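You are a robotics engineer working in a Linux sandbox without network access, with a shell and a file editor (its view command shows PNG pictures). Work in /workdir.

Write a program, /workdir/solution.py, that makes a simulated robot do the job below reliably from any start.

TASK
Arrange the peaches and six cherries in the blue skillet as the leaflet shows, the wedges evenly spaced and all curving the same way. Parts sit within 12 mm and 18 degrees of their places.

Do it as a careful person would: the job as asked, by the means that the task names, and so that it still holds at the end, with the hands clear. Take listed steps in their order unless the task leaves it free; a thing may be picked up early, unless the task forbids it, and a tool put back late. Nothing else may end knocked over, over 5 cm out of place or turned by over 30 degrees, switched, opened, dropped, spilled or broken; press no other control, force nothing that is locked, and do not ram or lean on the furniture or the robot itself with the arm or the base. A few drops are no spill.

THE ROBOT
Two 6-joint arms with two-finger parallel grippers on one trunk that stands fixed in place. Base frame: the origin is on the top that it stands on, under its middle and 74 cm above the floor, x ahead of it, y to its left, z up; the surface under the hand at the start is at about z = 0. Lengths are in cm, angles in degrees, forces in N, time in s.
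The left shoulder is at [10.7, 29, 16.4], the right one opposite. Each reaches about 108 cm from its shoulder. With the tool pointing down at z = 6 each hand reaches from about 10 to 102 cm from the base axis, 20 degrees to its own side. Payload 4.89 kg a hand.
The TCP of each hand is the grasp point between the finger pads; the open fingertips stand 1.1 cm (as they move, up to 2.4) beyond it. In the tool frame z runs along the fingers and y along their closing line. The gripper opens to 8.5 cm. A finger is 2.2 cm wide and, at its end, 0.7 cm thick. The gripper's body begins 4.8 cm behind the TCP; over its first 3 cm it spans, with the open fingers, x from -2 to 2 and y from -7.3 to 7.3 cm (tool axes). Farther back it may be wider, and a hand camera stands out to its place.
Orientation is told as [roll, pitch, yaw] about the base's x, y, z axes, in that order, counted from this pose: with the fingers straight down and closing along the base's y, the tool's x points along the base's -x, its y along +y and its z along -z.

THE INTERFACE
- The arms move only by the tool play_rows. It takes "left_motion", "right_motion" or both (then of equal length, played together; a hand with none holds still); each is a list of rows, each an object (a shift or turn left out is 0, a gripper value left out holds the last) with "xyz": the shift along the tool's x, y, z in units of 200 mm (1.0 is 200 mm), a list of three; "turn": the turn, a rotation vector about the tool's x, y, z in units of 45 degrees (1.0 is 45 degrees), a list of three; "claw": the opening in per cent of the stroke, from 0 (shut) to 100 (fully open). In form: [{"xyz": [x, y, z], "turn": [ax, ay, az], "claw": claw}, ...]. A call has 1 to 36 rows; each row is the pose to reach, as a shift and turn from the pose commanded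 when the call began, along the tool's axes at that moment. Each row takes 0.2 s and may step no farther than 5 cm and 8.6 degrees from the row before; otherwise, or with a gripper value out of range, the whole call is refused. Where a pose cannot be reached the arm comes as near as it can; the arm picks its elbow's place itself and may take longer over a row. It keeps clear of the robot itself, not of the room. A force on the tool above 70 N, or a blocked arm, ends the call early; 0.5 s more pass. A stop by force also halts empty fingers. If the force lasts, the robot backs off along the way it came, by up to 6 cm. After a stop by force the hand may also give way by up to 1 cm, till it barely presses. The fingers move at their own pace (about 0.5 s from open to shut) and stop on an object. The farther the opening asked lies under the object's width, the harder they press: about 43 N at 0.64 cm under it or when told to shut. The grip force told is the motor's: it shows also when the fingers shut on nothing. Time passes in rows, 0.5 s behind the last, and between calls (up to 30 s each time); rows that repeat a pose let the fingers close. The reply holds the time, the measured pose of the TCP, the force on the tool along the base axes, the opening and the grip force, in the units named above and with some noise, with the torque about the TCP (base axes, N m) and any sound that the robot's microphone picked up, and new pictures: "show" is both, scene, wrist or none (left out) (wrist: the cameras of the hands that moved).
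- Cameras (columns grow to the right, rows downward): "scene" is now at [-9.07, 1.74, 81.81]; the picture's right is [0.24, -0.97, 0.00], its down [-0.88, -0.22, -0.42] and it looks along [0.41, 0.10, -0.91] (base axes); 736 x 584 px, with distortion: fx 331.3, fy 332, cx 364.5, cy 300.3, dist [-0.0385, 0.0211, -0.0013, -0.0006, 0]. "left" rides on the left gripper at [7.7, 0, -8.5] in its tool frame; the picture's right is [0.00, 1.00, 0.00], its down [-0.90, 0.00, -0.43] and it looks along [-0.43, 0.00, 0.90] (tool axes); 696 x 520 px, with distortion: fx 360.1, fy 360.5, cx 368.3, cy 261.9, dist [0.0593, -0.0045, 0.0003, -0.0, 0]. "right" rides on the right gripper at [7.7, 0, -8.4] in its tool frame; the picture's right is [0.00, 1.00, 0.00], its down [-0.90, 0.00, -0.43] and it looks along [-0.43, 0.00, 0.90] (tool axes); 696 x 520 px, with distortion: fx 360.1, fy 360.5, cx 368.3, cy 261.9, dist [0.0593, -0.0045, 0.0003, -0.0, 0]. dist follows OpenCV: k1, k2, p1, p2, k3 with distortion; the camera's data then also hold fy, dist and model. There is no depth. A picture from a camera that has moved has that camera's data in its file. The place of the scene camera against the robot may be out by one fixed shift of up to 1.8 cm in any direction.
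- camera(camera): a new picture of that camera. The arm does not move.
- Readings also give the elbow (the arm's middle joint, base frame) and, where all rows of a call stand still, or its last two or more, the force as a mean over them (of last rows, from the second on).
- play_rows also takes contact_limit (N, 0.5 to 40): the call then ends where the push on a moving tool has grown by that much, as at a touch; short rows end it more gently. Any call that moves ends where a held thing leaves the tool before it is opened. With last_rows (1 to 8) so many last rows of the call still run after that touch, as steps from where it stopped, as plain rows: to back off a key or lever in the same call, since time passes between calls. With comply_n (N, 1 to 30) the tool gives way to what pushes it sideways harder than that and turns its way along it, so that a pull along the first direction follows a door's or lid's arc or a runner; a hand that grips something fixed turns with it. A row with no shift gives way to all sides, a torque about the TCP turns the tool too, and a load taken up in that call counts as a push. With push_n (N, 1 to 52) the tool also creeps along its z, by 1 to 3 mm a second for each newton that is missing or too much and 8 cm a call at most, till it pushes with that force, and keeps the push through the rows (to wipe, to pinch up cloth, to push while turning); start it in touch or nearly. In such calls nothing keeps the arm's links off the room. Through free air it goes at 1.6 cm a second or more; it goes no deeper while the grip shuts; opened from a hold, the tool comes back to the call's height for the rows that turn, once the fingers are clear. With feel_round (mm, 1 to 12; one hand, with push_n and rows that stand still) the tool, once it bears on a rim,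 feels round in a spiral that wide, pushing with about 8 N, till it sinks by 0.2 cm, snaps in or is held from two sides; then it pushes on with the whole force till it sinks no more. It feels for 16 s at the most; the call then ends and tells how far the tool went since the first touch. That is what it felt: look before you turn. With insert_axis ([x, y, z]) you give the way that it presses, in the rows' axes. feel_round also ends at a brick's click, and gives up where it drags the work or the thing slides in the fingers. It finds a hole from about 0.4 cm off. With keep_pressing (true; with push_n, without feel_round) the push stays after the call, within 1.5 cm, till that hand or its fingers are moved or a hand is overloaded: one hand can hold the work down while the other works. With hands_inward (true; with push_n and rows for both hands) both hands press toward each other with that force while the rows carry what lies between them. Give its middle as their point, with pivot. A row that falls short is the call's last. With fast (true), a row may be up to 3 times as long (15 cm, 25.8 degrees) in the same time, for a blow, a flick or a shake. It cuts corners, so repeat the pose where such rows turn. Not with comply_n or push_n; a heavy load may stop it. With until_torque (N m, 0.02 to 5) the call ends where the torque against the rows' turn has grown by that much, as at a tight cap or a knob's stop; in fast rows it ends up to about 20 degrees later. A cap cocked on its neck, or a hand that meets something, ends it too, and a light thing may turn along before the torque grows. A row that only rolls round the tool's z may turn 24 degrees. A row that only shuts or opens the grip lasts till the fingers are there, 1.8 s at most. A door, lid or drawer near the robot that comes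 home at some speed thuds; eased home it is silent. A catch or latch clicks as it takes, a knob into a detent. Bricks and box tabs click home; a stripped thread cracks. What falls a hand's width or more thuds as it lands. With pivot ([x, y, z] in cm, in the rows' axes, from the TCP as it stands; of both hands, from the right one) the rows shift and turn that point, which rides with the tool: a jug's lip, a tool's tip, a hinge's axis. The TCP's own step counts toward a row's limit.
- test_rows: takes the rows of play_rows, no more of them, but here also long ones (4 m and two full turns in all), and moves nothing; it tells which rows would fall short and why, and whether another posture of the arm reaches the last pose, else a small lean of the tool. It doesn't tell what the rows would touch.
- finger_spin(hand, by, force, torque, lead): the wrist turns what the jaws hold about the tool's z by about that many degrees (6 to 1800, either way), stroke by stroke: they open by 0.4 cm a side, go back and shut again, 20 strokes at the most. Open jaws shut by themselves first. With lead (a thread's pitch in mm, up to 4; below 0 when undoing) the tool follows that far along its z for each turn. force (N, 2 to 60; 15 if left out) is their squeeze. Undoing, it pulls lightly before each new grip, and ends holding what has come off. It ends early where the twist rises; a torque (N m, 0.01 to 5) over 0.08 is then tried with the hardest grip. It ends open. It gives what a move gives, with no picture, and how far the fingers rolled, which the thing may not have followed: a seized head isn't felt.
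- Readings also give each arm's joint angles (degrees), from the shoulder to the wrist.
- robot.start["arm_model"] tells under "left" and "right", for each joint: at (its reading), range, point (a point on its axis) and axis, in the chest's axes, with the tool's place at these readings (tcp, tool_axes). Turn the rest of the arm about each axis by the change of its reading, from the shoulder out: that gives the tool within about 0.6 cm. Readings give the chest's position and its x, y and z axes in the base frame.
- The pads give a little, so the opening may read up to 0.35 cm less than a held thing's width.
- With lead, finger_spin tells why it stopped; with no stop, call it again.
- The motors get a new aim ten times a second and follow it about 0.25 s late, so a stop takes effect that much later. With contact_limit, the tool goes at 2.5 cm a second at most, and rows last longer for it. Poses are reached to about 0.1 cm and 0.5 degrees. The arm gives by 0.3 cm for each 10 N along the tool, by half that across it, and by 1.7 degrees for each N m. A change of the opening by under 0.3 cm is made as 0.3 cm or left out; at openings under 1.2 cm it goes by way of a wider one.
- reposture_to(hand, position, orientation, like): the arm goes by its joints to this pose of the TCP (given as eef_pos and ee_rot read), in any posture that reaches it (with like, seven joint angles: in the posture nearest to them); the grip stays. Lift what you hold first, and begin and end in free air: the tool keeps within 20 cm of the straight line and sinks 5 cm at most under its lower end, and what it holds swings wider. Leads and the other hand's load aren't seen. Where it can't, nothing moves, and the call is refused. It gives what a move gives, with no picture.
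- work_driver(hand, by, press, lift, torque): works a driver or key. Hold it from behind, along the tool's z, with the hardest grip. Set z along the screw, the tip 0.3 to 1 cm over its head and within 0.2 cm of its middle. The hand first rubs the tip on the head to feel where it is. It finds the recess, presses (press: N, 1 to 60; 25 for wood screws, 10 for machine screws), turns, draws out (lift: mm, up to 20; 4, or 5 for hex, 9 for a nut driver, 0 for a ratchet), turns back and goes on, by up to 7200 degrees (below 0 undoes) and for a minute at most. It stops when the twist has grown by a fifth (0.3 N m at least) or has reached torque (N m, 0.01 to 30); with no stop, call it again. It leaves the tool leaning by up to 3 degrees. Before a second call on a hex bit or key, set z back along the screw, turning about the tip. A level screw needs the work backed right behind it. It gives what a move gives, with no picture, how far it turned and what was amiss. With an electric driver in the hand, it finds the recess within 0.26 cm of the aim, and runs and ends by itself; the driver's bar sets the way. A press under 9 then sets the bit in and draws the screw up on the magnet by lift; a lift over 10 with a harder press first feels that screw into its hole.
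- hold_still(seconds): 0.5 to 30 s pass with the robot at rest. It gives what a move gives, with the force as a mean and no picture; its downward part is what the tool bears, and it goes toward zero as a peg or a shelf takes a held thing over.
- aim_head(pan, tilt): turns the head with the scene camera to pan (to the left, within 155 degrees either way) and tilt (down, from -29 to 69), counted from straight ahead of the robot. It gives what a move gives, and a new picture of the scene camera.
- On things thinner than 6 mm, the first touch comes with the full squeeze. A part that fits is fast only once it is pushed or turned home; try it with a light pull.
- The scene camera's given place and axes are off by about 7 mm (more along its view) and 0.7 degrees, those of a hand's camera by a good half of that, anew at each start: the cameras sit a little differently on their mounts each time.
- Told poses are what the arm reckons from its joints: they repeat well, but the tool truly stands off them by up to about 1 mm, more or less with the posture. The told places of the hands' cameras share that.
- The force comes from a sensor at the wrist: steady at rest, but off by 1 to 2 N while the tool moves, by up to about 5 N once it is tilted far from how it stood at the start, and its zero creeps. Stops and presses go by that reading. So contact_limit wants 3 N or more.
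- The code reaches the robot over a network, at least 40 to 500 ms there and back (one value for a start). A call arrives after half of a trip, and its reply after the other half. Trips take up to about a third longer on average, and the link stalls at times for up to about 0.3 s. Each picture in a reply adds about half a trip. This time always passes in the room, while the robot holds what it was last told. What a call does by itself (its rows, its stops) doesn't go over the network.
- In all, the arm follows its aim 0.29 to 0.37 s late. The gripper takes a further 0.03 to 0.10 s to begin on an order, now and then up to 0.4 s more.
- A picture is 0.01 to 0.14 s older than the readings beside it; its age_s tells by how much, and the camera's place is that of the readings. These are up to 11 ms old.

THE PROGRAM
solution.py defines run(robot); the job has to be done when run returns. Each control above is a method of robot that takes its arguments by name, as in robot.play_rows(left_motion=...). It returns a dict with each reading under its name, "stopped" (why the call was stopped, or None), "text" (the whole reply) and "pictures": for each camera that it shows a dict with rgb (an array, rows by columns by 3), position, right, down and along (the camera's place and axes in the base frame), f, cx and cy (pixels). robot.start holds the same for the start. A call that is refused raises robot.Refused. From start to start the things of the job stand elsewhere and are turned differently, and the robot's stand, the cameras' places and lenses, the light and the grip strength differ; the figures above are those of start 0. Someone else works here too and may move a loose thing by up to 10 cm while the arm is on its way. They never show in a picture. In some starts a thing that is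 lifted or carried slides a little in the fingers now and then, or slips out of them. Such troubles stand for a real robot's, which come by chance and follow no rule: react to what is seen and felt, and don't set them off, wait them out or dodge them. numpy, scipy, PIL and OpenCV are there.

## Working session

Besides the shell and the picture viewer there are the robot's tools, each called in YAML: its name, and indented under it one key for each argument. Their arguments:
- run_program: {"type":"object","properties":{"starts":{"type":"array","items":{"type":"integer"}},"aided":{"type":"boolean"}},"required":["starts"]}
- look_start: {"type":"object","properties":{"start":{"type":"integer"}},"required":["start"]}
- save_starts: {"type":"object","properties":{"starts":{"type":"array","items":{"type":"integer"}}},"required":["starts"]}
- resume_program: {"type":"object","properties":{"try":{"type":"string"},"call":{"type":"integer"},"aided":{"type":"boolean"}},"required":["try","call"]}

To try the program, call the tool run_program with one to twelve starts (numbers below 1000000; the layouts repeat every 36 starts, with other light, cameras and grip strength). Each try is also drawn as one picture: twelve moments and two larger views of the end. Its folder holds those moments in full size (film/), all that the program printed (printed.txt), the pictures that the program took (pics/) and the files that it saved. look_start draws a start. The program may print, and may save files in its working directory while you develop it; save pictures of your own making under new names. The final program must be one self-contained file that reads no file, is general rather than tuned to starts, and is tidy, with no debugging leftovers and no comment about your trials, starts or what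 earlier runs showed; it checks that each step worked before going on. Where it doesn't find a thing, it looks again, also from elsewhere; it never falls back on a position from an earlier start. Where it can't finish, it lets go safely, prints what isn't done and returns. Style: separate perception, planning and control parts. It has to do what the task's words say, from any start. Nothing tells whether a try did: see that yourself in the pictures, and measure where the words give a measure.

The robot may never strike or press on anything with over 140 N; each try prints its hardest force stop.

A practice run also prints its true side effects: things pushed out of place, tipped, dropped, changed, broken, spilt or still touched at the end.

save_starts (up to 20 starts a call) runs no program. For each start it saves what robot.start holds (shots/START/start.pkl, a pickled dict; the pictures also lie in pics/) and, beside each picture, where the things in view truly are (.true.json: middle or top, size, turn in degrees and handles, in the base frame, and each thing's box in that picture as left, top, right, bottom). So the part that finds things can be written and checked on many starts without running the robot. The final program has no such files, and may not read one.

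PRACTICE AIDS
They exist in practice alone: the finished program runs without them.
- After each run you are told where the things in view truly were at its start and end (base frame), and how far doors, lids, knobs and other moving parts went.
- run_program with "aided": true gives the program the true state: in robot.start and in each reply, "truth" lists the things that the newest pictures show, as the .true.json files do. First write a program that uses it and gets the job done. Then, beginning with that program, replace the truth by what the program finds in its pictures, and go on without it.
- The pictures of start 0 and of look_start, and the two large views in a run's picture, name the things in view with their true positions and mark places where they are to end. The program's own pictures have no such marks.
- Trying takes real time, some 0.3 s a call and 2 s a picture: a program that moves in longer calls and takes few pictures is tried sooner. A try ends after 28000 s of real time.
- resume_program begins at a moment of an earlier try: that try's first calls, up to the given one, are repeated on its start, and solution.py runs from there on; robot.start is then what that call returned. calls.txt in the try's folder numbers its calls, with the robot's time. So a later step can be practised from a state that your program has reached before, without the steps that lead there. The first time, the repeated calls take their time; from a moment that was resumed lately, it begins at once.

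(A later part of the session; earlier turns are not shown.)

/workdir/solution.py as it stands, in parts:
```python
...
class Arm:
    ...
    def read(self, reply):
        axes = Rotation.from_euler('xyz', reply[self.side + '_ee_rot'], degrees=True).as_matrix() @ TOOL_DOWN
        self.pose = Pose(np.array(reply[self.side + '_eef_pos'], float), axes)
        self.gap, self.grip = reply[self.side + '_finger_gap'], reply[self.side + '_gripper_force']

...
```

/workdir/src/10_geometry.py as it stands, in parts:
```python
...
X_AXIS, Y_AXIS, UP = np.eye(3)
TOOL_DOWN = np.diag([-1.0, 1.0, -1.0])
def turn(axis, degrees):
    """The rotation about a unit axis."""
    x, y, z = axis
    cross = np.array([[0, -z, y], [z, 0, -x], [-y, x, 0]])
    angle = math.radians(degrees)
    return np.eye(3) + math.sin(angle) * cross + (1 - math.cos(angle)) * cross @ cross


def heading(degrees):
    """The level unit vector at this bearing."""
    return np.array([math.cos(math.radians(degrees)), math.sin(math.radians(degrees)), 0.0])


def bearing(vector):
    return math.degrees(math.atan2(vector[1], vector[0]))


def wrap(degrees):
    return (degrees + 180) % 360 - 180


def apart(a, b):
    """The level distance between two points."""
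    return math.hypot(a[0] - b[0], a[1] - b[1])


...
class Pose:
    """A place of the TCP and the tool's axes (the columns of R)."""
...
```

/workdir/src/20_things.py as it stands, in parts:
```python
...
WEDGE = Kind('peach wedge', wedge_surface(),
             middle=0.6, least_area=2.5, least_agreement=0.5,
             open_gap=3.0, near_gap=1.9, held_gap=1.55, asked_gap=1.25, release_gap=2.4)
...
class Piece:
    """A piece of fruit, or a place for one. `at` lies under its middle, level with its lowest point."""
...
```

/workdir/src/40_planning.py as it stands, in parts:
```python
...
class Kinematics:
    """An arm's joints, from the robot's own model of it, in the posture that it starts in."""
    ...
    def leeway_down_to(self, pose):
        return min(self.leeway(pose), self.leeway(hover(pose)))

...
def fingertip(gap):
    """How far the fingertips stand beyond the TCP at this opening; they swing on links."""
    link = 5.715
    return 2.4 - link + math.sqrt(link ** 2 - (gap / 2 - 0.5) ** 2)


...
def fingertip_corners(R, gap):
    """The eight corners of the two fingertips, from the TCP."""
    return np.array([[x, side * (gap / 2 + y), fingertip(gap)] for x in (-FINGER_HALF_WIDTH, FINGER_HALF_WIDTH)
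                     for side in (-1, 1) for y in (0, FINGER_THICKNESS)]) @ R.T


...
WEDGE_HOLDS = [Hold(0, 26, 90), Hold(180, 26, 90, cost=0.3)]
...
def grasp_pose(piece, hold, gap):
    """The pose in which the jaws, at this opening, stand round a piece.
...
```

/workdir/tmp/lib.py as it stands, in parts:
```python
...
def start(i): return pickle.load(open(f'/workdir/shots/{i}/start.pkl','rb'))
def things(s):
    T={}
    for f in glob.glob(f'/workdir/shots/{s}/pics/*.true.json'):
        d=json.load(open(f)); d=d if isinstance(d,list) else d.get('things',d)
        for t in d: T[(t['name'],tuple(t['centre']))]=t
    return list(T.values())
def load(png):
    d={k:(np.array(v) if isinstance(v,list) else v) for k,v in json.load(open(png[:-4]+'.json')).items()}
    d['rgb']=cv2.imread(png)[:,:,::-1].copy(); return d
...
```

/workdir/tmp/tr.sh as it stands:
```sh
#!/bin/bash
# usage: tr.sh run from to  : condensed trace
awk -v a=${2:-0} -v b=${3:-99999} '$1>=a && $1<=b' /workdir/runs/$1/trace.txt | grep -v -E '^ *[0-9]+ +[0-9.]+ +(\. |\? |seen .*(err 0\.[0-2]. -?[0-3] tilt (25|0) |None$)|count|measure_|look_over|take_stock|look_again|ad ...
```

View /workdir/start0/pics/000_scene.png

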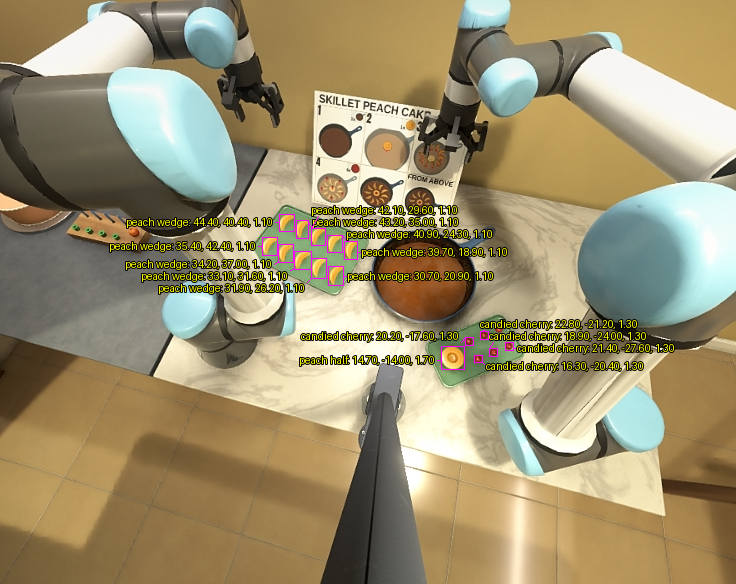

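```bash
cd /workdir; ls runs/041_start19; tmp/tr.sh 041_start19 0 330 | head -90; cat runs/041_start19/printed.txt
```

```text
calls.txt
film
film.png
log.pkl
pics
printed.txt
solution.py
trace.txt
0  arrange
2  survey
2  find_dishes
73  -> half[ 18.08 -14.84 0.5 ]/0 err 0.26 0 tilt 0 z 1.7
77  deliver right Hold(spin=0, tilt=0, toward=0, cost=0.0) 0 0
85  -> half[34.56 7.05 0.9 ]/60 err 0.28 0 tilt 0 z 2.1
103  -> wedge[35.55 50.4 0.5 ]/-26 err 0.05 -0 tilt 25 z 1.1
110  deliver left Hold(spin=0, tilt=26, toward=90, cost=0.0) 1 9
118  -> wedge[36.22 -0.59 0.9 ]/-74 err 0.14 1 tilt 25 z 1.5
123  -> wedge[33.59 45.28 0.5 ]/-15 err 0.08 0 tilt 25 z 1.1
130  deliver left Hold(spin=0, tilt=26, toward=90, cost=0.0) 1 0
138  -> wedge[40.51 1.56 0.9 ]/-43 err 0.10 -1 tilt 25 z 1.5
143  -> wedge[31.76 40.11 0.5 ]/-23 err 0.06 0 tilt 25 z 1.1
150  deliver left Hold(spin=0, tilt=26, toward=90, cost=0.0) 1 1
158  -> wedge[42.36 6.01 0.9 ]/-6 err 0.04 -0 tilt 25 z 1.5
165  -> wedge[27.92 29.79 0.5 ]/-16 err 0.02 -1 tilt 25 z 1.1
172  deliver left Hold(spin=0, tilt=26, toward=90, cost=0.0) 1 8
180  -> wedge[31.31 -0.06 0.9 ]/-113 err 0.20 1 tilt 25 z 1.5
185  -> wedge[29.78 34.96 0.5 ]/-23 err 0.06 0 tilt 25 z 1.1
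192  deliver left Hold(spin=0, tilt=26, toward=90, cost=0.0) 1 2
200  -> wedge[41.63 10.82 0.9 ]/30 err 0.07 -0 tilt 25 z 1.5
207  -> wedge[26.9 53.65 0.5 ]/-20 err 0.05 -0 tilt 25 z 1.1
214  deliver left Hold(spin=0, tilt=26, toward=90, cost=0.0) 1 7
222  -> wedge[27.75 3.28 0.9 ]/-150 err 0.25 -0 tilt 25 z 1.5
227  -> wedge[24.94 48.48 0.5 ]/-16 err 0.10 -0 tilt 25 z 1.1
234  deliver left Hold(spin=0, tilt=26, toward=90, cost=0.0) 1 3
243  -> wedge[38.19 14.23 0.9 ]/65 err 0.12 -1 tilt 24 z 1.5
247  push left wedge[23.12 43.29 0.5 ]/-26 S[[19.17 44.24 1.38] tilt 35 len 1.0 -> wedge[24.1 43.22 0.5 ]/-29]
250  -> wedge[23.06 43.31 0.5 ]/-26 err 0.04 -0 tilt 25 z 1.1
254  -> wedge[23.82 43.05 0.5 ]/-24 err 0.10 1 tilt 25 z 1.1
258  push left wedge[23.82 43.05 0.5 ]/-24 S[[26.64 40.39 0.98] tilt 18 len 1.0 -> wedge[23.2 43.28 0.5 ]/-33]
262  -> wedge[23.82 43.05 0.5 ]/-24 err 0.10 1 tilt 25 z 1.1
266  -> wedge[23.2 43.28 0.5 ]/-33 err 0.21 -5 tilt 25 z 1.1
273  -> wedge[23.43 43.28 0.5 ]/-28 err 0.08 -0 tilt 25 z 1.1
274  TROUBLE a finger met something at the peach wedge
285  TROUBLE stopped in row 2 (left hand): the force on the tool passed its limit at 108 N (the readings are from after the stop); the commanded pose is now the measured 
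285  survey
285  find_dishes
297  seen wedge[38.16 14.37 0.9 ]/65 err 0.22 -1 tilt 24 z 1.5
324  seen wedge[38.14 14.32 0.9 ]/65 err 0.20 -1 tilt 24 z 1.5
Trouble: a finger met something at the peach wedge.
Trouble: the peach wedge slipped out of the jaws.
Trouble: the fingertip met something on its way down.
Trouble: the peach wedge slipped out of the jaws.
Trouble: a finger met something at the peach wedge.
Trouble: the peach wedge slipped out of the jaws.
Trouble: a finger met something at the peach wedge.
Trouble: a finger met something at the peach wedge.
Trouble: the jaws did not get the peach wedge.
Trouble: a finger met something at the peach wedge.
Trouble: a finger met something at the peach wedge.
Trouble: a finger met something at the peach wedge.
Trouble: a finger met something at the peach wedge.
Trouble: a finger met something at the peach wedge.
Trouble: the fingertip met something on its way down.
Trouble: a finger met something at the peach wedge.
Trouble: the peach wedge slipped out of the jaws.
Trouble: the jaws did not get the peach wedge.
solution.py:1176: RuntimeWarning: divide by zero encountered in scalar divide
  swing *= 1 - 360 / np.linalg.norm(swing)
solution.py:1176: RuntimeWarning: invalid value encountered in multiply
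  swing *= 1 - 360 / np.linalg.norm(swing)
Trouble: the left hand finds no place to look from.
Trouble: the jaws did not get the peach wedge.
Trouble: the left hand finds no place to look from.
The fruit lies as the leaflet shows.
skillet [34.73  7.01] -42.1 real 3251 cpu 133 drops 0
```

```bash
cd /workdir; awk '$1>=100 && $1<=112' runs/041_start19/trace.txt | cut -c1-200; echo ...; awk '$1>=266 && $1<=286' runs/041_start19/trace.txt | cut -c1-220
```

```text
 100  116.8     fetch left wedge[35.58 50.46  0.5 ]/-25 [wedge[35.58 50.46  0.5 ]/-25 s0 t26 c2.2]
 102  120.7      . l 7 [36.11 51.63 10.94] gap 2.96 grip 0.1 F [-0.5  0.3 -0.8]  
 102  120.7      look_again left wedge[35.58 50.46  0.5 ]/-25
 103  120.7       -> wedge[35.55 50.4   0.5 ]/-26 err 0.05 -0 tilt 25 z 1.1
 103  120.7      take [wedge[35.55 50.4   0.5 ]/-26 s0 t26 c2.2]
 104  124.9       . l 8 [36.12 51.55  3.96] gap 2.96 grip 0.0 F [-0.2  0.2 -0.3]  
 105  127.3       . l 11 [36.15 51.58  3.48] gap 2.96 grip 0.0 F [-0.9  0.1  0.2] stopped in row 8 (left hand): the force on the tool changed by as much as was asked; the c 
 106  128.3       . l 1 [36.17 51.6   3.58] gap 2.96 grip 0.1 F [-0.2  0.4 -0.9]  
 107  129.4       . l 1 [36.14 51.6   3.49] gap 2.24 grip 0.1 F [-0.2  0.5 -1. ]  
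 108  130.6       . l 2 [36.16 51.59  3.38] gap 1.84 grip 0.1 F [-0.5  0.3 -1.1]  
 109  131.6       . l 1 [36.13 51.58  3.43] gap 1.52 grip 8.5 F [ 0.2  0.6 -0.3] stopped in row 1 (left hand): the force on the tool passed its limit at 70 N (the readings 
 110  133.4       . l 5 [36.12 51.58 11.03] gap 1.52 grip 8.1 F [-0.8 -0.4 -1.5]  
 110  133.4     deliver left Hold(spin=0, tilt=26, toward=90, cost=0.0) 1 9
...
 266  361.5       -> wedge[23.2  43.28  0.5 ]/-33 err 0.21 -5 tilt 25 z 1.1
 266  361.5   advance 1 (4 5 6) <10>
 266  361.5    bring left 1 (4 5 6) (wedge[19.27 32.97  0.5 ]/-18 wedge[21.23 38.11  0.5 ]/-17 wedge[23.2  43.28  0.5 ]/-33)
 270  361.5     fetch left wedge[23.2  43.28  0.5 ]/-33 [wedge[23.2  43.28  0.5 ]/-33 s0 t26 c0.0]
 272  367.0      . l 14 [23.93 44.32 10.95] gap 3.00 grip 0.0 F [-0.4  0.  -0.5]  
 272  367.0      look_again left wedge[23.2  43.28  0.5 ]/-33
 273  367.0       -> wedge[23.43 43.28  0.5 ]/-28 err 0.08 -0 tilt 25 z 1.1
 273  367.0      take [wedge[23.43 43.28  0.5 ]/-28 s0 t26 c0.0]
 274  368.4       . l 8 [23.94 44.34 10.86] gap 3.00 grip 0.0 F [-0.4  0.  -0.5]  
 274  368.4       TROUBLE a finger met something at the peach wedge
 274  368.4      TROUBLE a finger met something at the peach wedge
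 274  368.4     TROUBLE a finger met something at the peach wedge
 274  368.4    TROUBLE a finger met something at the peach wedge
 274  368.4   take_stock
 275  369.4    . l 1 [23.95 44.33 10.95] gap 3.00 grip 0.0 F [-0.6 -0.1 -0.4]  
 275  369.4    look_over left
 275  369.4     measure_skillet left
 276  369.4      ? left hand would fall short: row 1, 2, 3, 4, 5, 6, 7 (row 1: the arm would meet the robot's body; short by 18.8 cm and 0.0 degrees;
 277  369.4      ? left hand would fall short: row 1, 2, 3, 4, 5, 6, 7 (row 1: the arm would meet the robot's body; short by 18.8 cm and 0.0 degrees;
 278  369.4      ? left hand would fall short: row 1, 2, 3, 4, 5, 6, 7 (row 1: the arm would meet the robot's body; short by 18.8 cm and 0.0 degrees;
 279  369.4      ? left hand would fall short: row 1, 2, 3, 4, 5, 6, 7 (row 1: the arm would meet the robot's body; short by 18.8 cm and 0.0 degrees;
 280  369.4      ? left hand would fall short: row 1 (row 1: the arm would meet the robot's body; short by 18.8 cm and 0.0 degrees; another posture o
 281  369.4      ? left hand would fall short: row 2, 3, 4, 5, 6 (row 2: the arm would meet the robot's body; short by 9.5 cm and 31.0 degrees; anoth
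 282  369.4      ? left hand would fall short: row 1, 2, 3, 4, 5, 6 (row 1: the arm would meet the robot's body; short by 6.7 cm and 0.0 degrees; ano
 283  369.4      ? left hand would fall short: row 1, 2, 3, 4, 5, 6 (row 1: the arm would meet the robot's body; short by 14.8 cm and 0.0 degrees; an
 284  372.9      . l 22 [24.37 45.13 11.08] gap 8.04 grip 0.0 F [ 15.7  31.6 -14.2]  
 285  374.0      . l 16 [24.68 45.18 12.  ] gap 8.08 grip 3.0 F [-0.2  1.2  0.2] stopped in row 2 (left hand): the force on the tool passed its limit at 108 N (the reading 
 285  374.0      TROUBLE stopped in row 2 (left hand): the force on the tool passed its limit at 108 N (the readings are from after the stop); the commanded pose is now the measured one
 285  374.0     TROUBLE stopped in row 2 (left hand): the force on the tool passed its limit at 108 N (the readings are from after the stop); the commanded pose is now the measured one
 285  374.0    survey
 285  374.0     find_dishes
 286  375.9      . l 5 [24.47 44.45 32.8 ] gap 7.84 grip 0.0 F [-0.6  0.1 -0.8]  
```

```bash
cd /workdir; for r in runs/041_start*; do echo $r; grep -h -E "passed its limit|blocked" $r/trace.txt | grep -v TROUBLE | cut -c1-190 | head -12; done; sed -n 1,3p runs/041_start19/calls.txt | cut -c1-300; sed -n 107,111p runs/041_start19/calls.txt | cut -c1-400
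```

```text
runs/041_start19
 109  131.6       . l 1 [36.13 51.58  3.43] gap 1.52 grip 8.5 F [ 0.2  0.6 -0.3] stopped in row 1 (left hand): the force on the tool passed its limit at 70 N (the readings 
 285  374.0      . l 16 [24.68 45.18 12.  ] gap 8.08 grip 3.0 F [-0.2  1.2  0.2] stopped in row 2 (left hand): the force on the tool passed its limit at 108 N (the reading 
runs/041_start2
 753 1010.5      . l 22 [60.97  9.99 12.82] gap 3.29 grip 0.2 F [-3.4  2.3  3.9] stopped in row 10 (left hand): the force on the tool passed its limit at 94 N (the reading 
 777 1039.9      . l 27 [61.81 12.14 13.63] gap 2.64 grip 0.1 F [-3.9 -0.9  5.4] stopped in row 27 (left hand): the force on the tool passed its limit at 87 N (the reading 
 800 1070.0      . l 27 [61.68 12.21 13.59] gap 2.81 grip 0.2 F [-3.4 -3.4  4.5] stopped in row 26 (left hand): the force on the tool passed its limit at 88 N (the reading 
 823 1100.7      . l 27 [60.56 13.35 13.19] gap 3.07 grip 0.1 F [-2.7  1.3  3.2] stopped in row 25 (left hand): the force on the tool passed its limit at 70 N (the reading 
 846 1131.2      . l 27 [61.85 12.18 13.72] gap 2.64 grip 0.1 F [-3.8 -1.4  5.1] stopped in row 26 (left hand): the force on the tool passed its limit at 89 N (the reading 
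 869 1161.6      . l 27 [61.67 11.97 13.47] gap 2.83 grip 0.1 F [-3.9 -0.3  5.8] stopped in row 27 (left hand): the force on the tool passed its limit at 98 N (the reading 
 893 1194.1      . l 27 [61.94 11.83 13.77] gap 2.69 grip 0.2 F [-4.2 -2.   7.3] stopped in row 27 (left hand): the force on the tool passed its limit at 97 N (the reading 
 916 1225.1      . l 27 [61.58 12.45 13.54] gap 2.76 grip 0.1 F [-3.3 -2.4  4.7] stopped in row 26 (left hand): the force on the tool passed its limit at 86 N (the reading 
 939 1256.2      . l 27 [61.74 12.37 13.62] gap 2.57 grip 0.0 F [-4.5 -2.   4.2] stopped in row 26 (left hand): the force on the tool passed its limit at 97 N (the reading 
 963 1288.3      . l 27 [61.64 12.19 13.53] gap 2.88 grip 1.1 F [-6.1 -4.2  5.4] stopped in row 26 (left hand): the force on the tool passed its limit at 88 N (the reading 
 986 1319.9      . l 27 [61.77 12.33 13.57] gap 2.52 grip 0.0 F [-5.  -1.1  4.9] stopped in row 26 (left hand): the force on the tool passed its limit at 88 N (the reading 
1012 1354.4      . r 26 [61.19  2.32 14.01] gap 3.00 grip 0.1 F [-1.4 -0.7  0.2] stopped in row 24 (right hand): the force on the tool passed its limit at 70 N (the readin 
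runs/041_start21
 967 1190.9      . l 14 [22.84 45.66 11.09] gap 8.50 grip 0.0 F [ 0.4 -1.5 -0.2] stopped in row 3 (left hand): the arm was blocked (arm near the robot's body); the command 
1230 1450.3      . l 18 [27.3  41.91 11.02] gap 8.50 grip 0.1 F [ 0.  -1.1 -0.1] stopped in row 3 (left hand): the arm was blocked (arm near the robot's body); the command 
runs/041_start33
 417  614.6       . l 9 [21.98 17.51  3.58] gap 0.00 grip 33.7 F [0.  0.5 0.4] stopped in row 9 (left hand): the force on the tool passed its limit at 70 N (the readings 
1301 1818.1      . l 12 [26.89 41.63  6.96] gap 8.53 grip 0.1 F [2.8 1.5 0.1] stopped in row 2 (left hand): the arm was blocked (arm near the robot's body); the command 
1302 1818.9      . l 6 [26.88 41.68  6.95] gap 8.53 grip 0.1 F [0.4 1.5 0.9] stopped in row 1 (left hand): the arm was blocked (arm near the robot's body); the command 
runs/041_start34
runs/041_start35
1328 1461.4      . r 11 [59.61 -2.98 12.03] gap 3.04 grip 0.9 F [-5.2  1.2  0.2] stopped in row 11 (right hand): the force on the tool passed its limit at 95 N (the readin 
1349 1480.4      . r 17 [62.81 -6.56 13.93] gap 2.29 grip 0.1 F [-4.7  1.1  3.7] stopped in row 17 (right hand): the force on the tool passed its limit at 84 N (the readin 
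1371 1502.0      . r 17 [62.42 -8.21 12.74] gap 2.99 grip 0.0 F [-0.5  0.4 -0.6] stopped in row 16 (right hand): the force on the tool passed its limit at 70 N (the readin 
1392 1521.5      . r 17 [62.74 -7.61 12.53] gap 3.04 grip 0.0 F [-0.1  0.  -0.8] stopped in row 17 (right hand): the force on the tool passed its limit at 70 N (the readin 
1413 1541.5      . r 17 [65.69 -4.49 11.2 ] gap 3.04 grip 0.0 F [-0.1  0.  -0.7] stopped in row 17 (right hand): the force on the tool passed its limit at 70 N (the readin 
1588 1707.9      . l 1 [60.03  8.44 12.86] gap 0.00 grip 0.6 F [-13.1  -0.9  20.2] stopped in row 1 (left hand): the force on the tool passed its limit at 88 N (the readings 
1 0.9 s play_rows
2 2.0 s play_rows
3 3.0 s play_rows
107 129.4 s play_rows
108 130.6 s play_rows
109 131.6 s play_rows
110 133.4 s play_rows
111 133.7 s test_rows
```

```bash
cd /workdir; cat > tmp/k1.py <<'E'
exec(open('/workdir/tmp/lib.py').read())
s=start(19)
m=s['arm_model']['left']
for k,v in m.items(): print(k,np.array(v))
print(s['left_joint angles'], s['chest position'])
E
python3 tmp/k1.py; grep -h -o "another posture[^;)]*\|no other posture[^;)]*\|no posture[^;)]*" -r runs/*/trace.txt | cut -c1-60 | sort | uniq -c | sort -rn | head; grep -l reposture runs/*/solution.py | head; ls tmp dev
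```

```text
at [-40.23 -32.1    0.   119.89  87.82  90.   -40.27]
range [[-170.  170.]
 [ -95.  112.]
 [   0.    0.]
 [   2.  164.]
 [ -66.  273.]
 [-170.  170.]
 [-175.  175.]]
point [[  6.    42.     0.  ]
 [ 14.91  31.46   0.  ]
 [ 14.91  31.46   0.  ]
 [-10.79  26.88  36.01]
 [ 19.11  52.18  37.52]
 [ 27.32  42.48  37.52]
 [ 34.96  48.95  27.53]]
axis [[ 0.    0.   -1.  ]
 [-0.65  0.76  0.  ]
 [ 0.    0.    0.  ]
 [-0.65  0.76  0.  ]
 [ 0.65 -0.76  0.  ]
 [ 0.76  0.65  0.  ]
 [-0.   -0.    1.  ]]
slides [False False False False False False False]
tcp [34.96 48.95 13.32]
tool_axes [[-1.  0. -0.]
 [ 0.  1.  0.]
 [ 0.  0. -1.]]
[-40.2, -32.1, 0.0, 119.9, 87.8, 90.0, -40.3] [0.0, 0.01, 16.4]
     34 another posture o
     32 another posture
      8 another posture of
runs/029_start19/solution.py
runs/029_start34/solution.py
runs/029_start7/solution.py
dev:
aided.py
base.py
base2.py
core.py
e1.py
e10.py
e11.py
e12.py
e13.py
e14.py
e15.py
e16.py
e17.py
e18.py
e19.py
e2.py
e20.py
e21.py
e22.py
e23.py
e24.py
e25.py
e26.py
e27.py
e28.py
e29.py
e3.py
e30.py
e31.py
e32.py
e4.py
e5.py
e6.py
e7.py
e8.py
e9.py
harness.py

tmp:
R.pkl
S.pkl
S2.pkl
a.png
b.png
ba.py
build.sh
c1.py
c2.py
c3.py
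c4.py
cal_031_start0_left.pkl
cal_031_start0_right.pkl
cal_031_start13_left.pkl
cal_031_start13_right.pkl
col.py
ed.py
geo.py
k1.py
kin.py
leaf.py
lib.py
m_left_0.png
m_left_1.png
m_left_2.png
m_right_0.png
m_right_1.png
m_right_2.png
m_scene_0.png
m_scene_1.png
m_scene_2.png
m_scene_3.png
m_scene_4.png
m_scene_5.png
montage.py
n1.py
o1.txt
o2.txt
o_0.png
o_1.png
p1.py
p15.py
p2.py
p3.py
p4.py
p5.py
reach2.py
s1.py
s2.py
s3.py
self.pkl
src_v1
src_v2
sz.py
t1.py
t2.py
t3.py
t4.py
tr.sh
v1.py
v2.py
v3.py
v4.py
v5.py
v6.py
v7.py
```

```bash
cd /workdir; grep -n -B8 -A12 reposture runs/029_start19/solution.py | head -120; cat runs/029_start19/printed.txt | cut -c1-260 | head -50; grep -l "reposture" dev/*.py
```

```text
1072-        return ('P' if 'another posture' in t else 'x')+('body' if 'body' in t else 'joint' if 'joint' in t else '?')+m.group(1)+'/'+m.group(2)
1073-    A={w:[verdict([hover(p),p]) for h in WEDGE_HOLDS for p in [grasp_pose(w,h,3)]] for w in W}
1074-    B={w:[] for w in W}
1075-    for spin in (0,180):
1076-        pose=Pose(np.array([36,30,24.]),tool_axes(spin-10,26,80)); q=solve_from(k,pose)
1077-        rpy=Rotation.from_matrix(pose.R@TOOL_DOWN).as_euler('xyz',degrees=True)
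1078-        try:
1079-            t0=robot.hold_still(seconds=0.5)['time']
1080:            r=robot.reposture_to(hand='left',position=pose.p.tolist(),orientation=rpy.tolist(),like=np.insert(q,2,0).tolist())
1081-            L.read(r); L.aim=L.pose; print('repost',q,r['left_joint angles'],r['stopped'],round(r['time']-t0,1)); robot.camera(camera='scene')
1082-        except robot.Refused as e: print('refused',q,str(e)[:300]); continue
1083-        for w in W:
1084-            p=grasp_pose(w,WEDGE_HOLDS[spin//180],3); q=solve_from(k,p); B[w].append(verdict([hover(p),p])+('' if q is None else '[%d %d]'%(q[2],q[5])))
1085-    for w in W: print(w.at[:2],w.yaw,*A[w],'|',*B[w])
repost [-22.1   3.5 109.9 -81.1 -68.2 145.1] [-22.2, -27.2, 0.0, 126.0, 84.1, 68.0, -35.2] None 1.7
repost [-22.1   3.5 109.9 -81.1 -68.2 -34.9] [-22.0, -27.2, 0.0, 125.9, 84.2, 68.3, 145.3] None 4.5
[21.2 38.1] -17.0 xbody8.5/12.0 xbody8.6/67.0 | xbody7.6/2.0[145 98] xbody7.6/2.0[145 -81]
[19.3 33. ] -19.0 xbody7.2/12.0 xbody8.2/67.0 | xbody7.3/3.0[151 101] xbody7.2/3.0[151 -78]
[23.1 43.3] -26.0 xbody9.3/14.0 xbody7.0/45.0 | xbody6.8/4.0[135 93] xbody6.6/4.0[135 -86]
[25.  48.4] -16.0 Pbody8.8/10.0 ok | ok[130 96] ok[130 -83]
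[26.9 53.6] -20.0 ok ok | ok[121 93] ok[121 -86]
[29.8 34.9] -23.0 ok ok | ok[129 118] ok[129 -61]
[27.9 29.8] -15.0 ok ok | ok[135 131] ok[135 -48]
[31.7 40.1] -23.0 ok ok | ok[124 113] ok[124 -66]
[33.6 45.2] -15.0 ok ok | ok[120 113] ok[120 -66]
[35.5 50.4] -26.0 ok ok | ok[110 103] ok[110 -76]
dev/e26.py
```

```bash
cd /workdir; grep -l "self.pkl" tmp/*.py dev/*.py; python3 - <<'E'
import pickle
d=pickle.load(open('/workdir/tmp/self.pkl','rb')); print(type(d),len(d)); print(d[0] if isinstance(d,list) else list(d)[:3])
E
cat tmp/s3.py; cat dev/e32.py | head -70
```

```text
tmp/s1.py
tmp/s2.py
tmp/s3.py
dev/e28.py
exec(open('/workdir/tmp/lib.py').read())
model,out=pickle.load(open('runs/034_start2/self.pkl','rb')); K=Kinematics(model['left'],np.array([0,0,16.41]))
sh=K.base+UP*16.41
def clear2(pose,gap,points):
    local=(points-pose.p)@pose.R; local[:,1]=np.abs(local[:,1]); boxes=hand_boxes(gap)[:,None]
    beyond=np.maximum(boxes[...,:3]-local,local-boxes[...,3:]); return np.linalg.norm(np.maximum(beyond,0),axis=-1).min(axis=1)
def margin(pose,gap):
    j=K.solve(pose)
    if j is None: return -9,-9
    lat=-K.forward(j)[2][1]
    d=clear2(pose,gap,np.array([sh+lat*t for t in (0,5,10,15)]+[K.base+UP*z for z in (4,10)]))
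    return 159-j[2],(d-[8.3,8.3,8.3,8.3,8.3,7.3]).min()
if __name__=='__main__':
  data=pickle.load(open('tmp/self.pkl','rb'))
  m=np.array([margin(b,g)[1] for g,r,a,b in data if 'body' in r and margin(b,g)[0]>0.7]); print('blocked',np.percentile(m,[50,90,95,99,100]))
  print('lean bearing rel. to outward; min r for hold0/hold180: final only | +axis approach | +vertical approach')
  for rel in range(-180,180,20):
    row=[]
    for mode in (0,1,2):
      for hold in WEDGE_HOLDS:
        best=None
        for r in np.arange(36,11,-0.5):
            p=grasp_pose(Piece(WEDGE,K.base+[r,0,0.5],rel-90),hold,3.0)
            P=[p]+[[],[p.shifted(p.back*d) for d in (4,8)],[p.raised(d) for d in (4,7.5)]][mode]
            if min(min(margin(q,3.0)) for q in P)<0.3: break
            best=r
        row.append(best)
    print(rel,row)

np.set_printoptions(precision=2, suppress=True)
def truth_near(robot,arm,c):
    r=robot.camera(camera=arm.side)
    T=[t for t in r['truth'] if t['name']=='peach wedge']
    t=min(T,key=lambda t:apart(t['centre'],c)); return np.array(t['centre']),t['yaw'],t['tilt']
def near0(a,ref=0): return (a-ref+90)%180-90+ref
def scoop(L,robot,c,b,floor,tilt,gap,path):
    R=tool_axes(near0(b+90),tilt,b+180); C=fingertip_corners(R,gap); low=C[np.argsort(C[:,2])[:4]]
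    off=np.append(low[2:].mean(0)[:2],C[:,2].min())
    P=[Pose(np.append((c+heading(b)*y)[:2],floor+z)-off,R) for y,z in path]
    L.travel(hover(P[0]),gap)
    if L.descend(P[0])>0.3: L.rise(); return 'blocked'
    out=[]
    for part in (P[1:2],P[2:5],P[5:]):
        out.append(L.move(part,step=0.4,contact=4)); out.append(truth_near(robot,L,c))
    L.rise()
    return out
def run(robot):
    L=Arm(robot,'left'); R=Arm(robot,'right'); S=np.array([34.9,-3.05,0])
    L.travel(Pose(S+UP*20,tool_axes(0)),3)
    T=robot.camera(camera='left')['truth']
    t=[t for t in T if 'wedge' in t['name'] and t['tilt']>60][0]; c,y,t=np.array(t['centre']),t['yaw'],t['tilt']
    boat=Piece(WEDGE,np.append(c[:2],0.9),y); hold=Hold(180,26,90)
    st=Stance(boat,hold,grasp_pose(boat,hold,3.0),0)
    L.travel(hover(st.pose),3.0); L.take(st); print('held',L.gap,L.grip)
    spot=Piece(WEDGE,np.array([27.5,-3.0,0.9]),-185)
    st=Stance(spot,hold,grasp_pose(spot,hold,2.4),0)
    L.travel(hover(st.pose)); L.put(st)
    c,y,t=truth_near(robot,L,np.array([28.0,-4.0,0.9])); print('start',c,y,t)
    for tilt,gap,path in VARIANTS:
        if t<40 or t>140: break
        b=y+90
        if heading(b)@(np.array([27.5,-3.3,0.9])-c)<0: b+=180
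        print(b,scoop(L,robot,c,b,0.9,tilt,gap,path))
        c2,y2,t=truth_near(robot,L,c); print('right',tilt,gap,c2-c,y2,t); c,y=c2,y2
A=[(-2.0,1.45),(0.8,1.45),(-0.7,1.45),(-0.7,0.1),(0.9,0.1),(1.5,0.5),(2.2,1.1),(3.0,1.4)]
VARIANTS=[(30,6.5,A),(30,6.5,A)]Traceback (most recent call last):
  File "<stdin>", line 2, in <module>
AttributeError: Can't get attribute 'Pose' on <module '__main__' from '<stdin>'>
```

```bash
cd /workdir; cat > tmp/k2.py <<'E'
exec(open('/workdir/tmp/lib.py').read())
rows=[]
for s in range(36):
    T=things(s); W=[t for t in T if t['name']=='peach wedge']
    st=start(s); k=Kinematics(st['arm_model']['left'],np.array(st['chest position']))
    out=[]
    for t in sorted(W,key=lambda t:apart(t['centre'],k.base)):
        p=Piece(WEDGE,np.array(t['centre'])-UP*0.6,t['yaw'])
        l=max(k.leeway_down_to(grasp_pose(p,h,3)) for h in WEDGE_HOLDS)
        if l<1.5: out.append('%.0f/%.0f:%.1f'%(apart(p.at,k.base),wrap(p.yaw+90-bearing(p.at-k.base)),l))
    print(s,len(W),k.base[:2],*out)
E
python3 tmp/k2.py
```

```text
0 10 [ 5.99 42.  ]
1 10 [ 6. 42.] 24/103:0.6 26/113:-0.2
2 9 [ 6.01 42.02] 19/98:-3.3 21/102:-2.2 23/125:-3.9 26/133:-2.8 34/127:1.3
3 10 [ 6.01 42.01] 28/121:-0.4 31/127:-0.0
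4 10 [ 6.01 42.  ] 23/101:0.1 24/103:0.3 26/124:-1.7 29/132:-1.7
5 9 [ 6.   42.01] 22/113:-2.7 24/115:-1.1 27/134:-2.7 31/140:-2.1
6 10 [ 5.97 42.  ] 24/102:0.6 26/104:1.0 28/124:-1.0 31/131:-0.7
7 9 [ 6.   41.99] 18/131:-10.0 21/133:-8.3 24/97:1.1 26/120:-1.3 26/150:-4.2 28/122:-0.6 30/154:-4.5 32/130:-0.3 36/145:-0.3
8 10 [ 6.01 41.99] 25/103:1.0 27/112:0.2
9 10 [ 6.   42.01] 24/104:0.1 26/121:-1.4 29/120:-0.1 32/138:-1.3 36/142:0.5
10 10 [ 6.   41.99] 19/96:-3.4 20/76:0.2 20/101:-2.7 22/124:-4.3 26/133:-2.9 33/127:1.1
11 10 [ 5.99 41.99] 19/96:-4.2 20/116:-6.1 22/119:-3.3 26/138:-3.4 29/111:1.4 30/143:-3.1 36/137:1.5
12 10 [ 5.99 41.99] 24/100:0.8 25/103:1.0 28/123:-1.0 31/130:-0.7
13 10 [ 6. 42.]
14 10 [ 6. 42.] 22/98:0.3 23/100:0.4 25/122:-1.8 28/130:-1.9
15 10 [ 6.   41.99]
16 10 [ 6. 42.] 21/104:-2.0 23/123:-3.0 26/123:-1.6 30/141:-2.9 34/144:-1.2
17 10 [ 6.01 42.  ] 26/116:-0.7 28/124:-1.0
18 9 [ 6.   41.99] 21/98:-1.1 22/101:-0.1 24/124:-2.1 28/132:-2.3
19 10 [ 6.   42.01] 16/87:-6.2 16/105:-8.1 17/60:-0.1 25/104:0.7
20 10 [ 6.   41.98] 24/105:0.0 26/116:-0.7
21 9 [ 6.01 42.01] 17/120:-10.0 20/124:-8.4 24/144:-6.2 25/112:-0.2 28/115:0.2 28/149:-4.4 31/124:0.1 34/140:-0.5
22 10 [ 6.   41.98] 22/100:-0.1 23/103:0.1 26/125:-2.0 29/132:-2.0
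23 10 [ 6.   41.99] 19/91:-3.6 19/106:-4.5 20/66:1.4
24 10 [ 6. 42.] 19/107:-5.5 21/126:-7.1 24/127:-2.5 28/144:-3.8 29/117:0.6 33/148:-2.6
25 10 [ 6.   41.99] 22/89:0.4 22/93:0.2 23/116:-1.7 26/125:-2.0
26 10 [ 6.01 41.99] 26/111:-0.0 28/127:-1.3 32/124:0.6 36/141:0.2
27 10 [ 6.02 42.  ] 21/92:-0.1 22/111:-1.9 24/112:-0.7 27/133:-2.5 31/137:-1.8
28 9 [ 6. 42.] 20/99:-3.1 20/73:0.6 21/112:-3.9
29 10 [ 6.   41.99] 19/101:-4.7 19/79:-1.5 20/106:-3.5 23/129:-4.8 26/137:-3.3 33/130:0.8
30 8 [ 6.01 42.01] 21/129:-7.8 25/148:-4.3 26/118:-1.0 28/120:-0.3 30/152:-4.5 32/128:-0.1 35/143:-0.3
31 10 [ 6.   42.02] 24/100:0.8 25/102:1.1 27/123:-1.1 30/130:-0.9
32 10 [ 5.99 42.01] 21/79:0.8 21/104:-1.8 23/116:-2.1
33 10 [ 5.99 42.  ] 16/130:-10.0 20/146:-10.0 24/110:-0.6 24/144:-4.9 27/131:-2.6 29/159:-5.4 30/132:-1.4 34/139:-0.3 34/161:-3.1 39/152:0.8
34 10 [ 6. 42.] 16/130:-10.0 20/146:-10.0 24/110:-0.6 25/144:-4.8 27/132:-2.6 29/159:-5.4 30/132:-1.3 34/139:-0.2 35/161:-3.0 39/152:1.0
35 10 [ 6.   42.02] 17/88:-4.5 18/111:-6.5 20/115:-5.3 24/136:-4.7 27/106:1.3 28/143:-3.8 31/119:1.3 34/135:0.4
```

```bash
cd /workdir; grep -n -i "pitch\|Hold(" dev/e*.py | cut -c1-200 | head -30; for i in 1 2 3 4 5 6 7 8 9 10 11 12 13 14 15 16 17 18 19 20 21 22 23 24 25 26 27 28 29 30 31; do echo "e$i: $(grep -E 'VARIANTS *=|^for |^    for ' dev/e$i.py | tail -1 | cut -c1-170)"; done
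```

```text
dev/e31.py:21:    hold=Hold(180,26,90)
dev/e32.py:24:    boat=Piece(WEDGE,np.append(c[:2],0.9),y); hold=Hold(180,26,90)
e1: 
e2:     for t, h in zip(W[1:5], (0.1,0.25,0.4,0.6)):
e3:     for t, (phi,h) in zip(W[1:5]+W[7:9], ((0,0.02),(-8,0.05),(-15,0.05),(-22,0.05),(-30,0.05),(10,0.05))):
e4:     for t,top,g0,h in [(H,4,5.9,0.8)]+[(c,f,2.1,0.2) for c,f in zip(C,(2,5,9,15,25))]:
e5:     for arm,p,rpy in [(A,[28.9,-38.3,3],(0,0,0)),(A,[28.9,-38.3,3],(0,0,90)),(A,[28.9,-38.3,3],(0,0,-90)),(A,[28.9,-38.3,3],(0,15,0)),(A,[23.2,-35.1,3],(0,0,0)),(A,[23.2,
e6:     for t, (phi,h,top) in zip(W, cases):
e7:     for t, (phi,h,extra,mode) in zip(W, cases):
e8:     for t, (phi,h,extra) in zip(W, cases):
e9:     for name,gs,n in (('small',[1.86,1.5],120),('big',[3.5,1.5],60),('batch',[1.8,1.495,1.495]*4,60)):
e10:     for t, (phi,h,top,step,nb) in zip(W, cases):
e11:     for t, (phi,h,g,wide) in zip(W, cases):
e12:     for t in W:
e13:     for t,w,h,overs in [(H,5.6,1.3,(0.25,0.3,0.4,0.5))]+[(c,1.9,0.25,o) for c,o in zip(C,((0.25,0.25),(0.3,0.35),(0.45,0.45),(0.7,0.7),(0.15,0.15,0.15,0.12,0.12)))]:
e14: 
e15:     for t,w,h,gs in [(H,5.6,1.3,(5.1,5.0,4.9,4.8,4.7,4.5))]+[(c,1.9,0.25,o) for c,o in zip(C,((1.5,1.45,1.4,1.35),(1.3,1.25,1.2),(1.1,1.0),(0.8,0.6)))]:
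e16:     for i,t in enumerate(W):
e17:     for t,w,h,asks in [(H,5.6,1.3,(5.1,5.0,4.9,4.8,4.7))]+[(c,1.9,0.4,o) for c,o in zip(C,((1.5,1.45,1.4),(1.35,1.3,1.25),(1.2,1.1,1.0),(0.9,0.7),(0.4,),(0,)))]:
e18:     for t,w,h,asks in [(H,5.6,1.3,np.repeat(np.arange(5.35,4.94,-0.05),3))]+[(c,1.9,0.4,np.arange(1.34,1.66,0.02)) for c in C[:3]]:
e19:     for t in W:
e20:     for depth,ds,asks in ((0.4,(0,180,20,200),[4.9]*5+[5.0]*5+[5.1]*4),(1.0,(90,270,110,290),[4.7]*6+[4.8]*6)):
e21:     for depth,ds,asks in ((0.7,(0,180,20,200),[4.62]*3),(0.9,(90,270,110,290),[(-6,4),(-30,4),(-200,5)])):
e22:     for t in C:
e23:     for t in C:
e24:     for t in C:
e25:     for o in np.r_[np.arange(-0.3,0.62,0.03),np.arange(-0.285,0.3,0.03)]:
e26:     for w in W: print(w.at[:2],w.yaw,*A[w],'|',*B[w])
e27:     for t in DEV['truth']:
e28:     for gap in (3.0,0.0,6.0):
e29:     for gap,sp,h,rise in variants:
e30: VARIANTS=[(0,0,1.3,0.5),(0,0,1.6,0),(3.4,90,1.0,0.6),(3.4,90,1.5,0.3),(4.2,90,1.6,0.2),(0,0,1.0,1.0)]
e31: VARIANTS=[(0,0,1.3,0.5),(0,0,1.6,0),(3.4,90,1.0,0.6),(3.4,90,1.5,0.3),(4.2,90,1.6,0.2),(0,0,1.0,1.0)]
```

```bash
cd /workdir; cat dev/e11.py | head -50; echo ------; cat dev/e16.py | head -40; echo -----; cat dev/e27.py | head -50
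```

```text
def wedges(robot, cases):
    L = Arm(robot,'left')
    T = robot.start['truth']
    L.move(L.p+[0,0,8],free=True,gap=0); print('shut',L.grip); L.move([36,28,20],free=True,gap=3.2); L.shot('x')
    W = [t for t in T if t['name']=='peach wedge']
    for t, (phi,h,g,wide) in zip(W, cases):
        c = np.array(t['centre']); y = t['yaw']
        rpy=(phi,0,y); R=rot_of(rpy); ey=np.array([-math.sin(math.radians(y)),math.cos(math.radians(y)),0])
        def tcp(g):
            mid = np.array([c[0],c[1],0])+ey*0.4
            mid[2] = 0.5+h+(g/2+0.7)*abs(math.sin(math.radians(phi)))
            return mid - R[:,2]*tip(g)
        L.move(tcp(3.2)+[0,0,3],rpy,gap=3.2,free=True)
        L.move(tcp(3.2),rpy,step=1)
        p=tcp(1.6)
        L.play([(tcp(3.2),R,2.2),(tcp(2.2),R,2.2),(p,R,2.2),(p,R,2.2)])
        out=[]; F=[]; G=[]
        for k in range(24):
            r=L.robot.play_rows(left_motion=[{'claw':wide/8.5*100},{'claw':g/8.5*100}]); L.take(r)
            tr=near(r,c)[-1]
            out.append('%.2f/%.1f/%d%s'%(L.gap,L.grip,tr,'!' if r['stopped'] else '')); F.append(L.grip); G.append(L.gap)
            if tr<24: break
        L.play([(p,R,2.2),(tcp(2.8),R,2.8),(tcp(2.8)+[0,0,1],R),(tcp(2.8)+[0,0,4],R)])
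        print('RES g%.2f w%.1f n%d'%(g,wide,k+1),'F',np.percentile(F,[0,50,100]).round(1),'gap %.2f'%np.mean(G),out[0],'..',' '.join(out[-3:]))
    L.move([36,28,20]); r=L.shot('end')
    print('END',[near(r,np.array(t['centre']))[-1] for t in W])
def run(robot):
    wedges(robot,[(-25,0.15,g,w) for g in (1.40,1.36,1.32,1.28,1.24) for w in (1.9,2.4)])
------
def run(robot):
    rng=np.random.default_rng(int(robot.start['left_eef_pos'][0]*100))
    L = Arm(robot,'left'); A=Arm(robot,'right')
    A.go((A.p+8*UP,A.R),([45,-55,35],R0))
    L.go((L.p+8*UP,L.R),([36,28,22],rot_of((0,0,-90))),gap=7.0); r=L.shot('x')
    W=[t for t in robot.start['truth'] if t['name']=='peach wedge']
    D=[]
    for i,t in enumerate(W):
        n=near(L.r,np.array(t['centre']),'wedge') if L.r['truth'] else None; c=np.array(t['centre']); y=t['yaw']
        Z=rv(UP,y); R=Z@rot_of((0,0,-90)); xy=c*[1,1,0]+Z@[0,-0.9,0]
        L.go((xy+6*UP,R),gap=7.0); L.shot('x')
        L.go((xy+(0.5+tip(7)+0.4)*UP,R),step=1.5)
        fl=L.touch(0.5+tip(7)); F0=L.F[2]
        if fl is None: print('no floor'); continue
        h=[0.05,0.05,0.05,0.05,0.05,0.05,0.1,0.15,0.2,0.25][i]
        p=xy+(fl+h+tip(5.95))*UP
        L.go((p,R),(p,R,6.4)); hh=L.p[2]-fl-tip(5.95)
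        out=[]
        for k in range(16 if i<6 else 3):
            g=float(rng.uniform(5.62,6.02)) if i<6 else 5.7-(h-0.05)
            r=L.claw(6.4,g); D.append([i,g,L.gap,L.grip,L.F[2]]); out.append('%.2f:%.2f/%.1f%s'%(g,L.gap,L.grip,'!' if r['stopped'] else ''))
            if i>=6 or k%4==3:
                r=L.go((p+2*UP,R),step=1); out.append('up%.1f/z%.1f/t%d'%(L.grip,near(r,c,'wedge')[1][2],near(r,c,'wedge')[4]))
                if L.grip<0.4: L.claw(6.8)
                L.go((p,R),(p,R),step=1)
        L.claw(6.8); L.go((p+4*UP,R))
        print('W%d fl %.2f/%.0f h %.2f'%(i,fl,F0,hh),' '.join(out))
    json.dump(D,open('D.json','w'))
-----
def _run(robot):
    job=Job(robot); job.world=job.find_dishes(); c=job.world.skillet.centre
    for arm in (job.left,job.right):
        pl=job.use(arm)
        base=bearing(c-arm.kinematics.base)
        for spin,tilt,tow,h,off in [(0,0,0,26,0),(0,25,90,20,4),(0,25,-90,20,4),(0,25,180,20,4),(-120,0,0,16,0),(-120,25,180,16,3),(120,0,0,16,0),(120,20,120,14,3),(0,0,0,12,0)]:
            pose=Pose(c+UP*h+off*heading(base+tow),tool_axes(base+spin,tilt,base+tow))
            if not(arm.kinematics.reaches(pose) and arm.can_go(pose)): print('skip',spin,tilt,tow); continue
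            try: arm.travel(pose,OPEN); arm.look()
            except robot.Refused as e: print('refused',spin,tilt,str(e)[:200])
    arm=job.right
    for t in DEV['truth']:
        if 'skil' in t['name']: print(t); c=np.array(t['centre'])*[1,1,0]-6.05*heading(t['yaw'])
    pose=Pose(c+heading(-100)*13.5+UP*12,tool_axes(-10)); arm.travel(pose,0)
    arm.move([pose.raised(-3)]); arm.move([pose.raised(-7)],step=0.15,contact=3); print('rim',arm.pose.p[2]-fingertip(0),arm.gap); arm.rise()
```

```bash
cd /workdir; cat > tmp/k3.py <<'E'
exec(open('/workdir/tmp/lib.py').read())
def gp(piece,spin,pitch,gap,tilt=26):
    R=turn(UP,piece.yaw)@turn(X_AXIS,-tilt)@turn(Y_AXIS,pitch)@turn(UP,spin)@TOOL_DOWN
    C=fingertip_corners(R,gap)
    middle=piece.at+0.3*heading(piece.yaw+90)-R[:,2]*fingertip(gap)
    return Pose(np.append(middle[:2],piece.at[2]-C[:,2].min()),R)
if __name__=='__main__':
  tot=Counter()
  for s in range(36):
    T=things(s); W=[t for t in T if t['name']=='peach wedge']
    st=start(s); k=Kinematics(st['arm_model']['left'],np.array(st['chest position']))
    out=[]
    for t in sorted(W,key=lambda t:apart(t['centre'],k.base)):
        p=Piece(WEDGE,np.array(t['centre'])-UP*0.6,t['yaw'])
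        need=next((a for a in range(0,70,5) if max(k.leeway_down_to(gp(p,sp,sg*a,3)) for sp in (0,180) for sg in (1,-1))>0.8),99)
        tot[need]+=1
        if need: out.append('%.0f/%.0f:%d'%(apart(p.at,k.base),wrap(p.yaw+90-bearing(p.at-k.base)),need))
    print(s,*out)
  print(sorted(tot.items()))
E
python3 tmp/k3.py
```

```text
0
1 24/103:5 26/113:5
2 19/98:15 21/102:10 23/125:15 26/133:15
3 28/121:5 31/127:5
4 23/101:5 24/103:5 26/124:10 29/132:10
5 22/113:10 24/115:10 27/134:15 31/140:10
6 24/102:5 28/124:10 31/131:5
7 18/131:45 21/133:20 26/120:10 26/150:25 28/122:5 30/154:20 32/130:5 36/145:5
8 27/112:5
9 24/104:5 26/121:10 29/120:5 32/138:10 36/142:5
10 19/96:15 20/76:5 20/101:15 22/124:15 26/133:15
11 19/96:15 20/116:20 22/119:15 26/138:15 30/143:15
12 28/123:5 31/130:5
13
14 22/98:5 23/100:5 25/122:10 28/130:10
15
16 21/104:10 23/123:15 26/123:10 30/141:15 34/144:10
17 26/116:5 28/124:5
18 21/98:5 22/101:5 24/124:10 28/132:10
19 16/87:25 16/105:30 17/60:5 25/104:5
20 24/105:5 26/116:5
21 17/120:35 20/124:25 24/144:25 25/112:5 28/115:5 28/149:25 31/124:5 34/140:5
22 22/100:5 23/103:5 26/125:10 29/132:10
23 19/91:15 19/106:20
24 19/107:20 21/126:20 24/127:15 28/144:15 29/117:5 33/148:15
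25 22/89:5 22/93:5 23/116:10 26/125:10
26 26/111:5 28/127:10 32/124:5 36/141:5
27 21/92:5 22/111:10 24/112:5 27/133:10 31/137:10
28 20/99:15 20/73:5 21/112:15
29 19/101:20 19/79:10 20/106:15 23/129:15 26/137:15
30 21/129:20 25/148:25 26/118:10 28/120:5 30/152:20 32/128:5 35/143:5
31 27/123:10 30/130:5
32 21/104:10 23/116:10
33 16/130:55 20/146:40 24/110:5 24/144:20 27/131:15 29/159:25 30/132:10 34/139:5 34/161:15
34 16/130:55 20/146:35 24/110:5 25/144:20 27/132:15 29/159:25 30/132:10 34/139:5 35/161:15
35 17/88:20 18/111:25 20/115:15 24/136:20 28/143:15 34/135:5
[(0, 210), (5, 52), (10, 32), (15, 29), (20, 13), (25, 9), (30, 1), (35, 2), (40, 1), (45, 1), (55, 2)]
```

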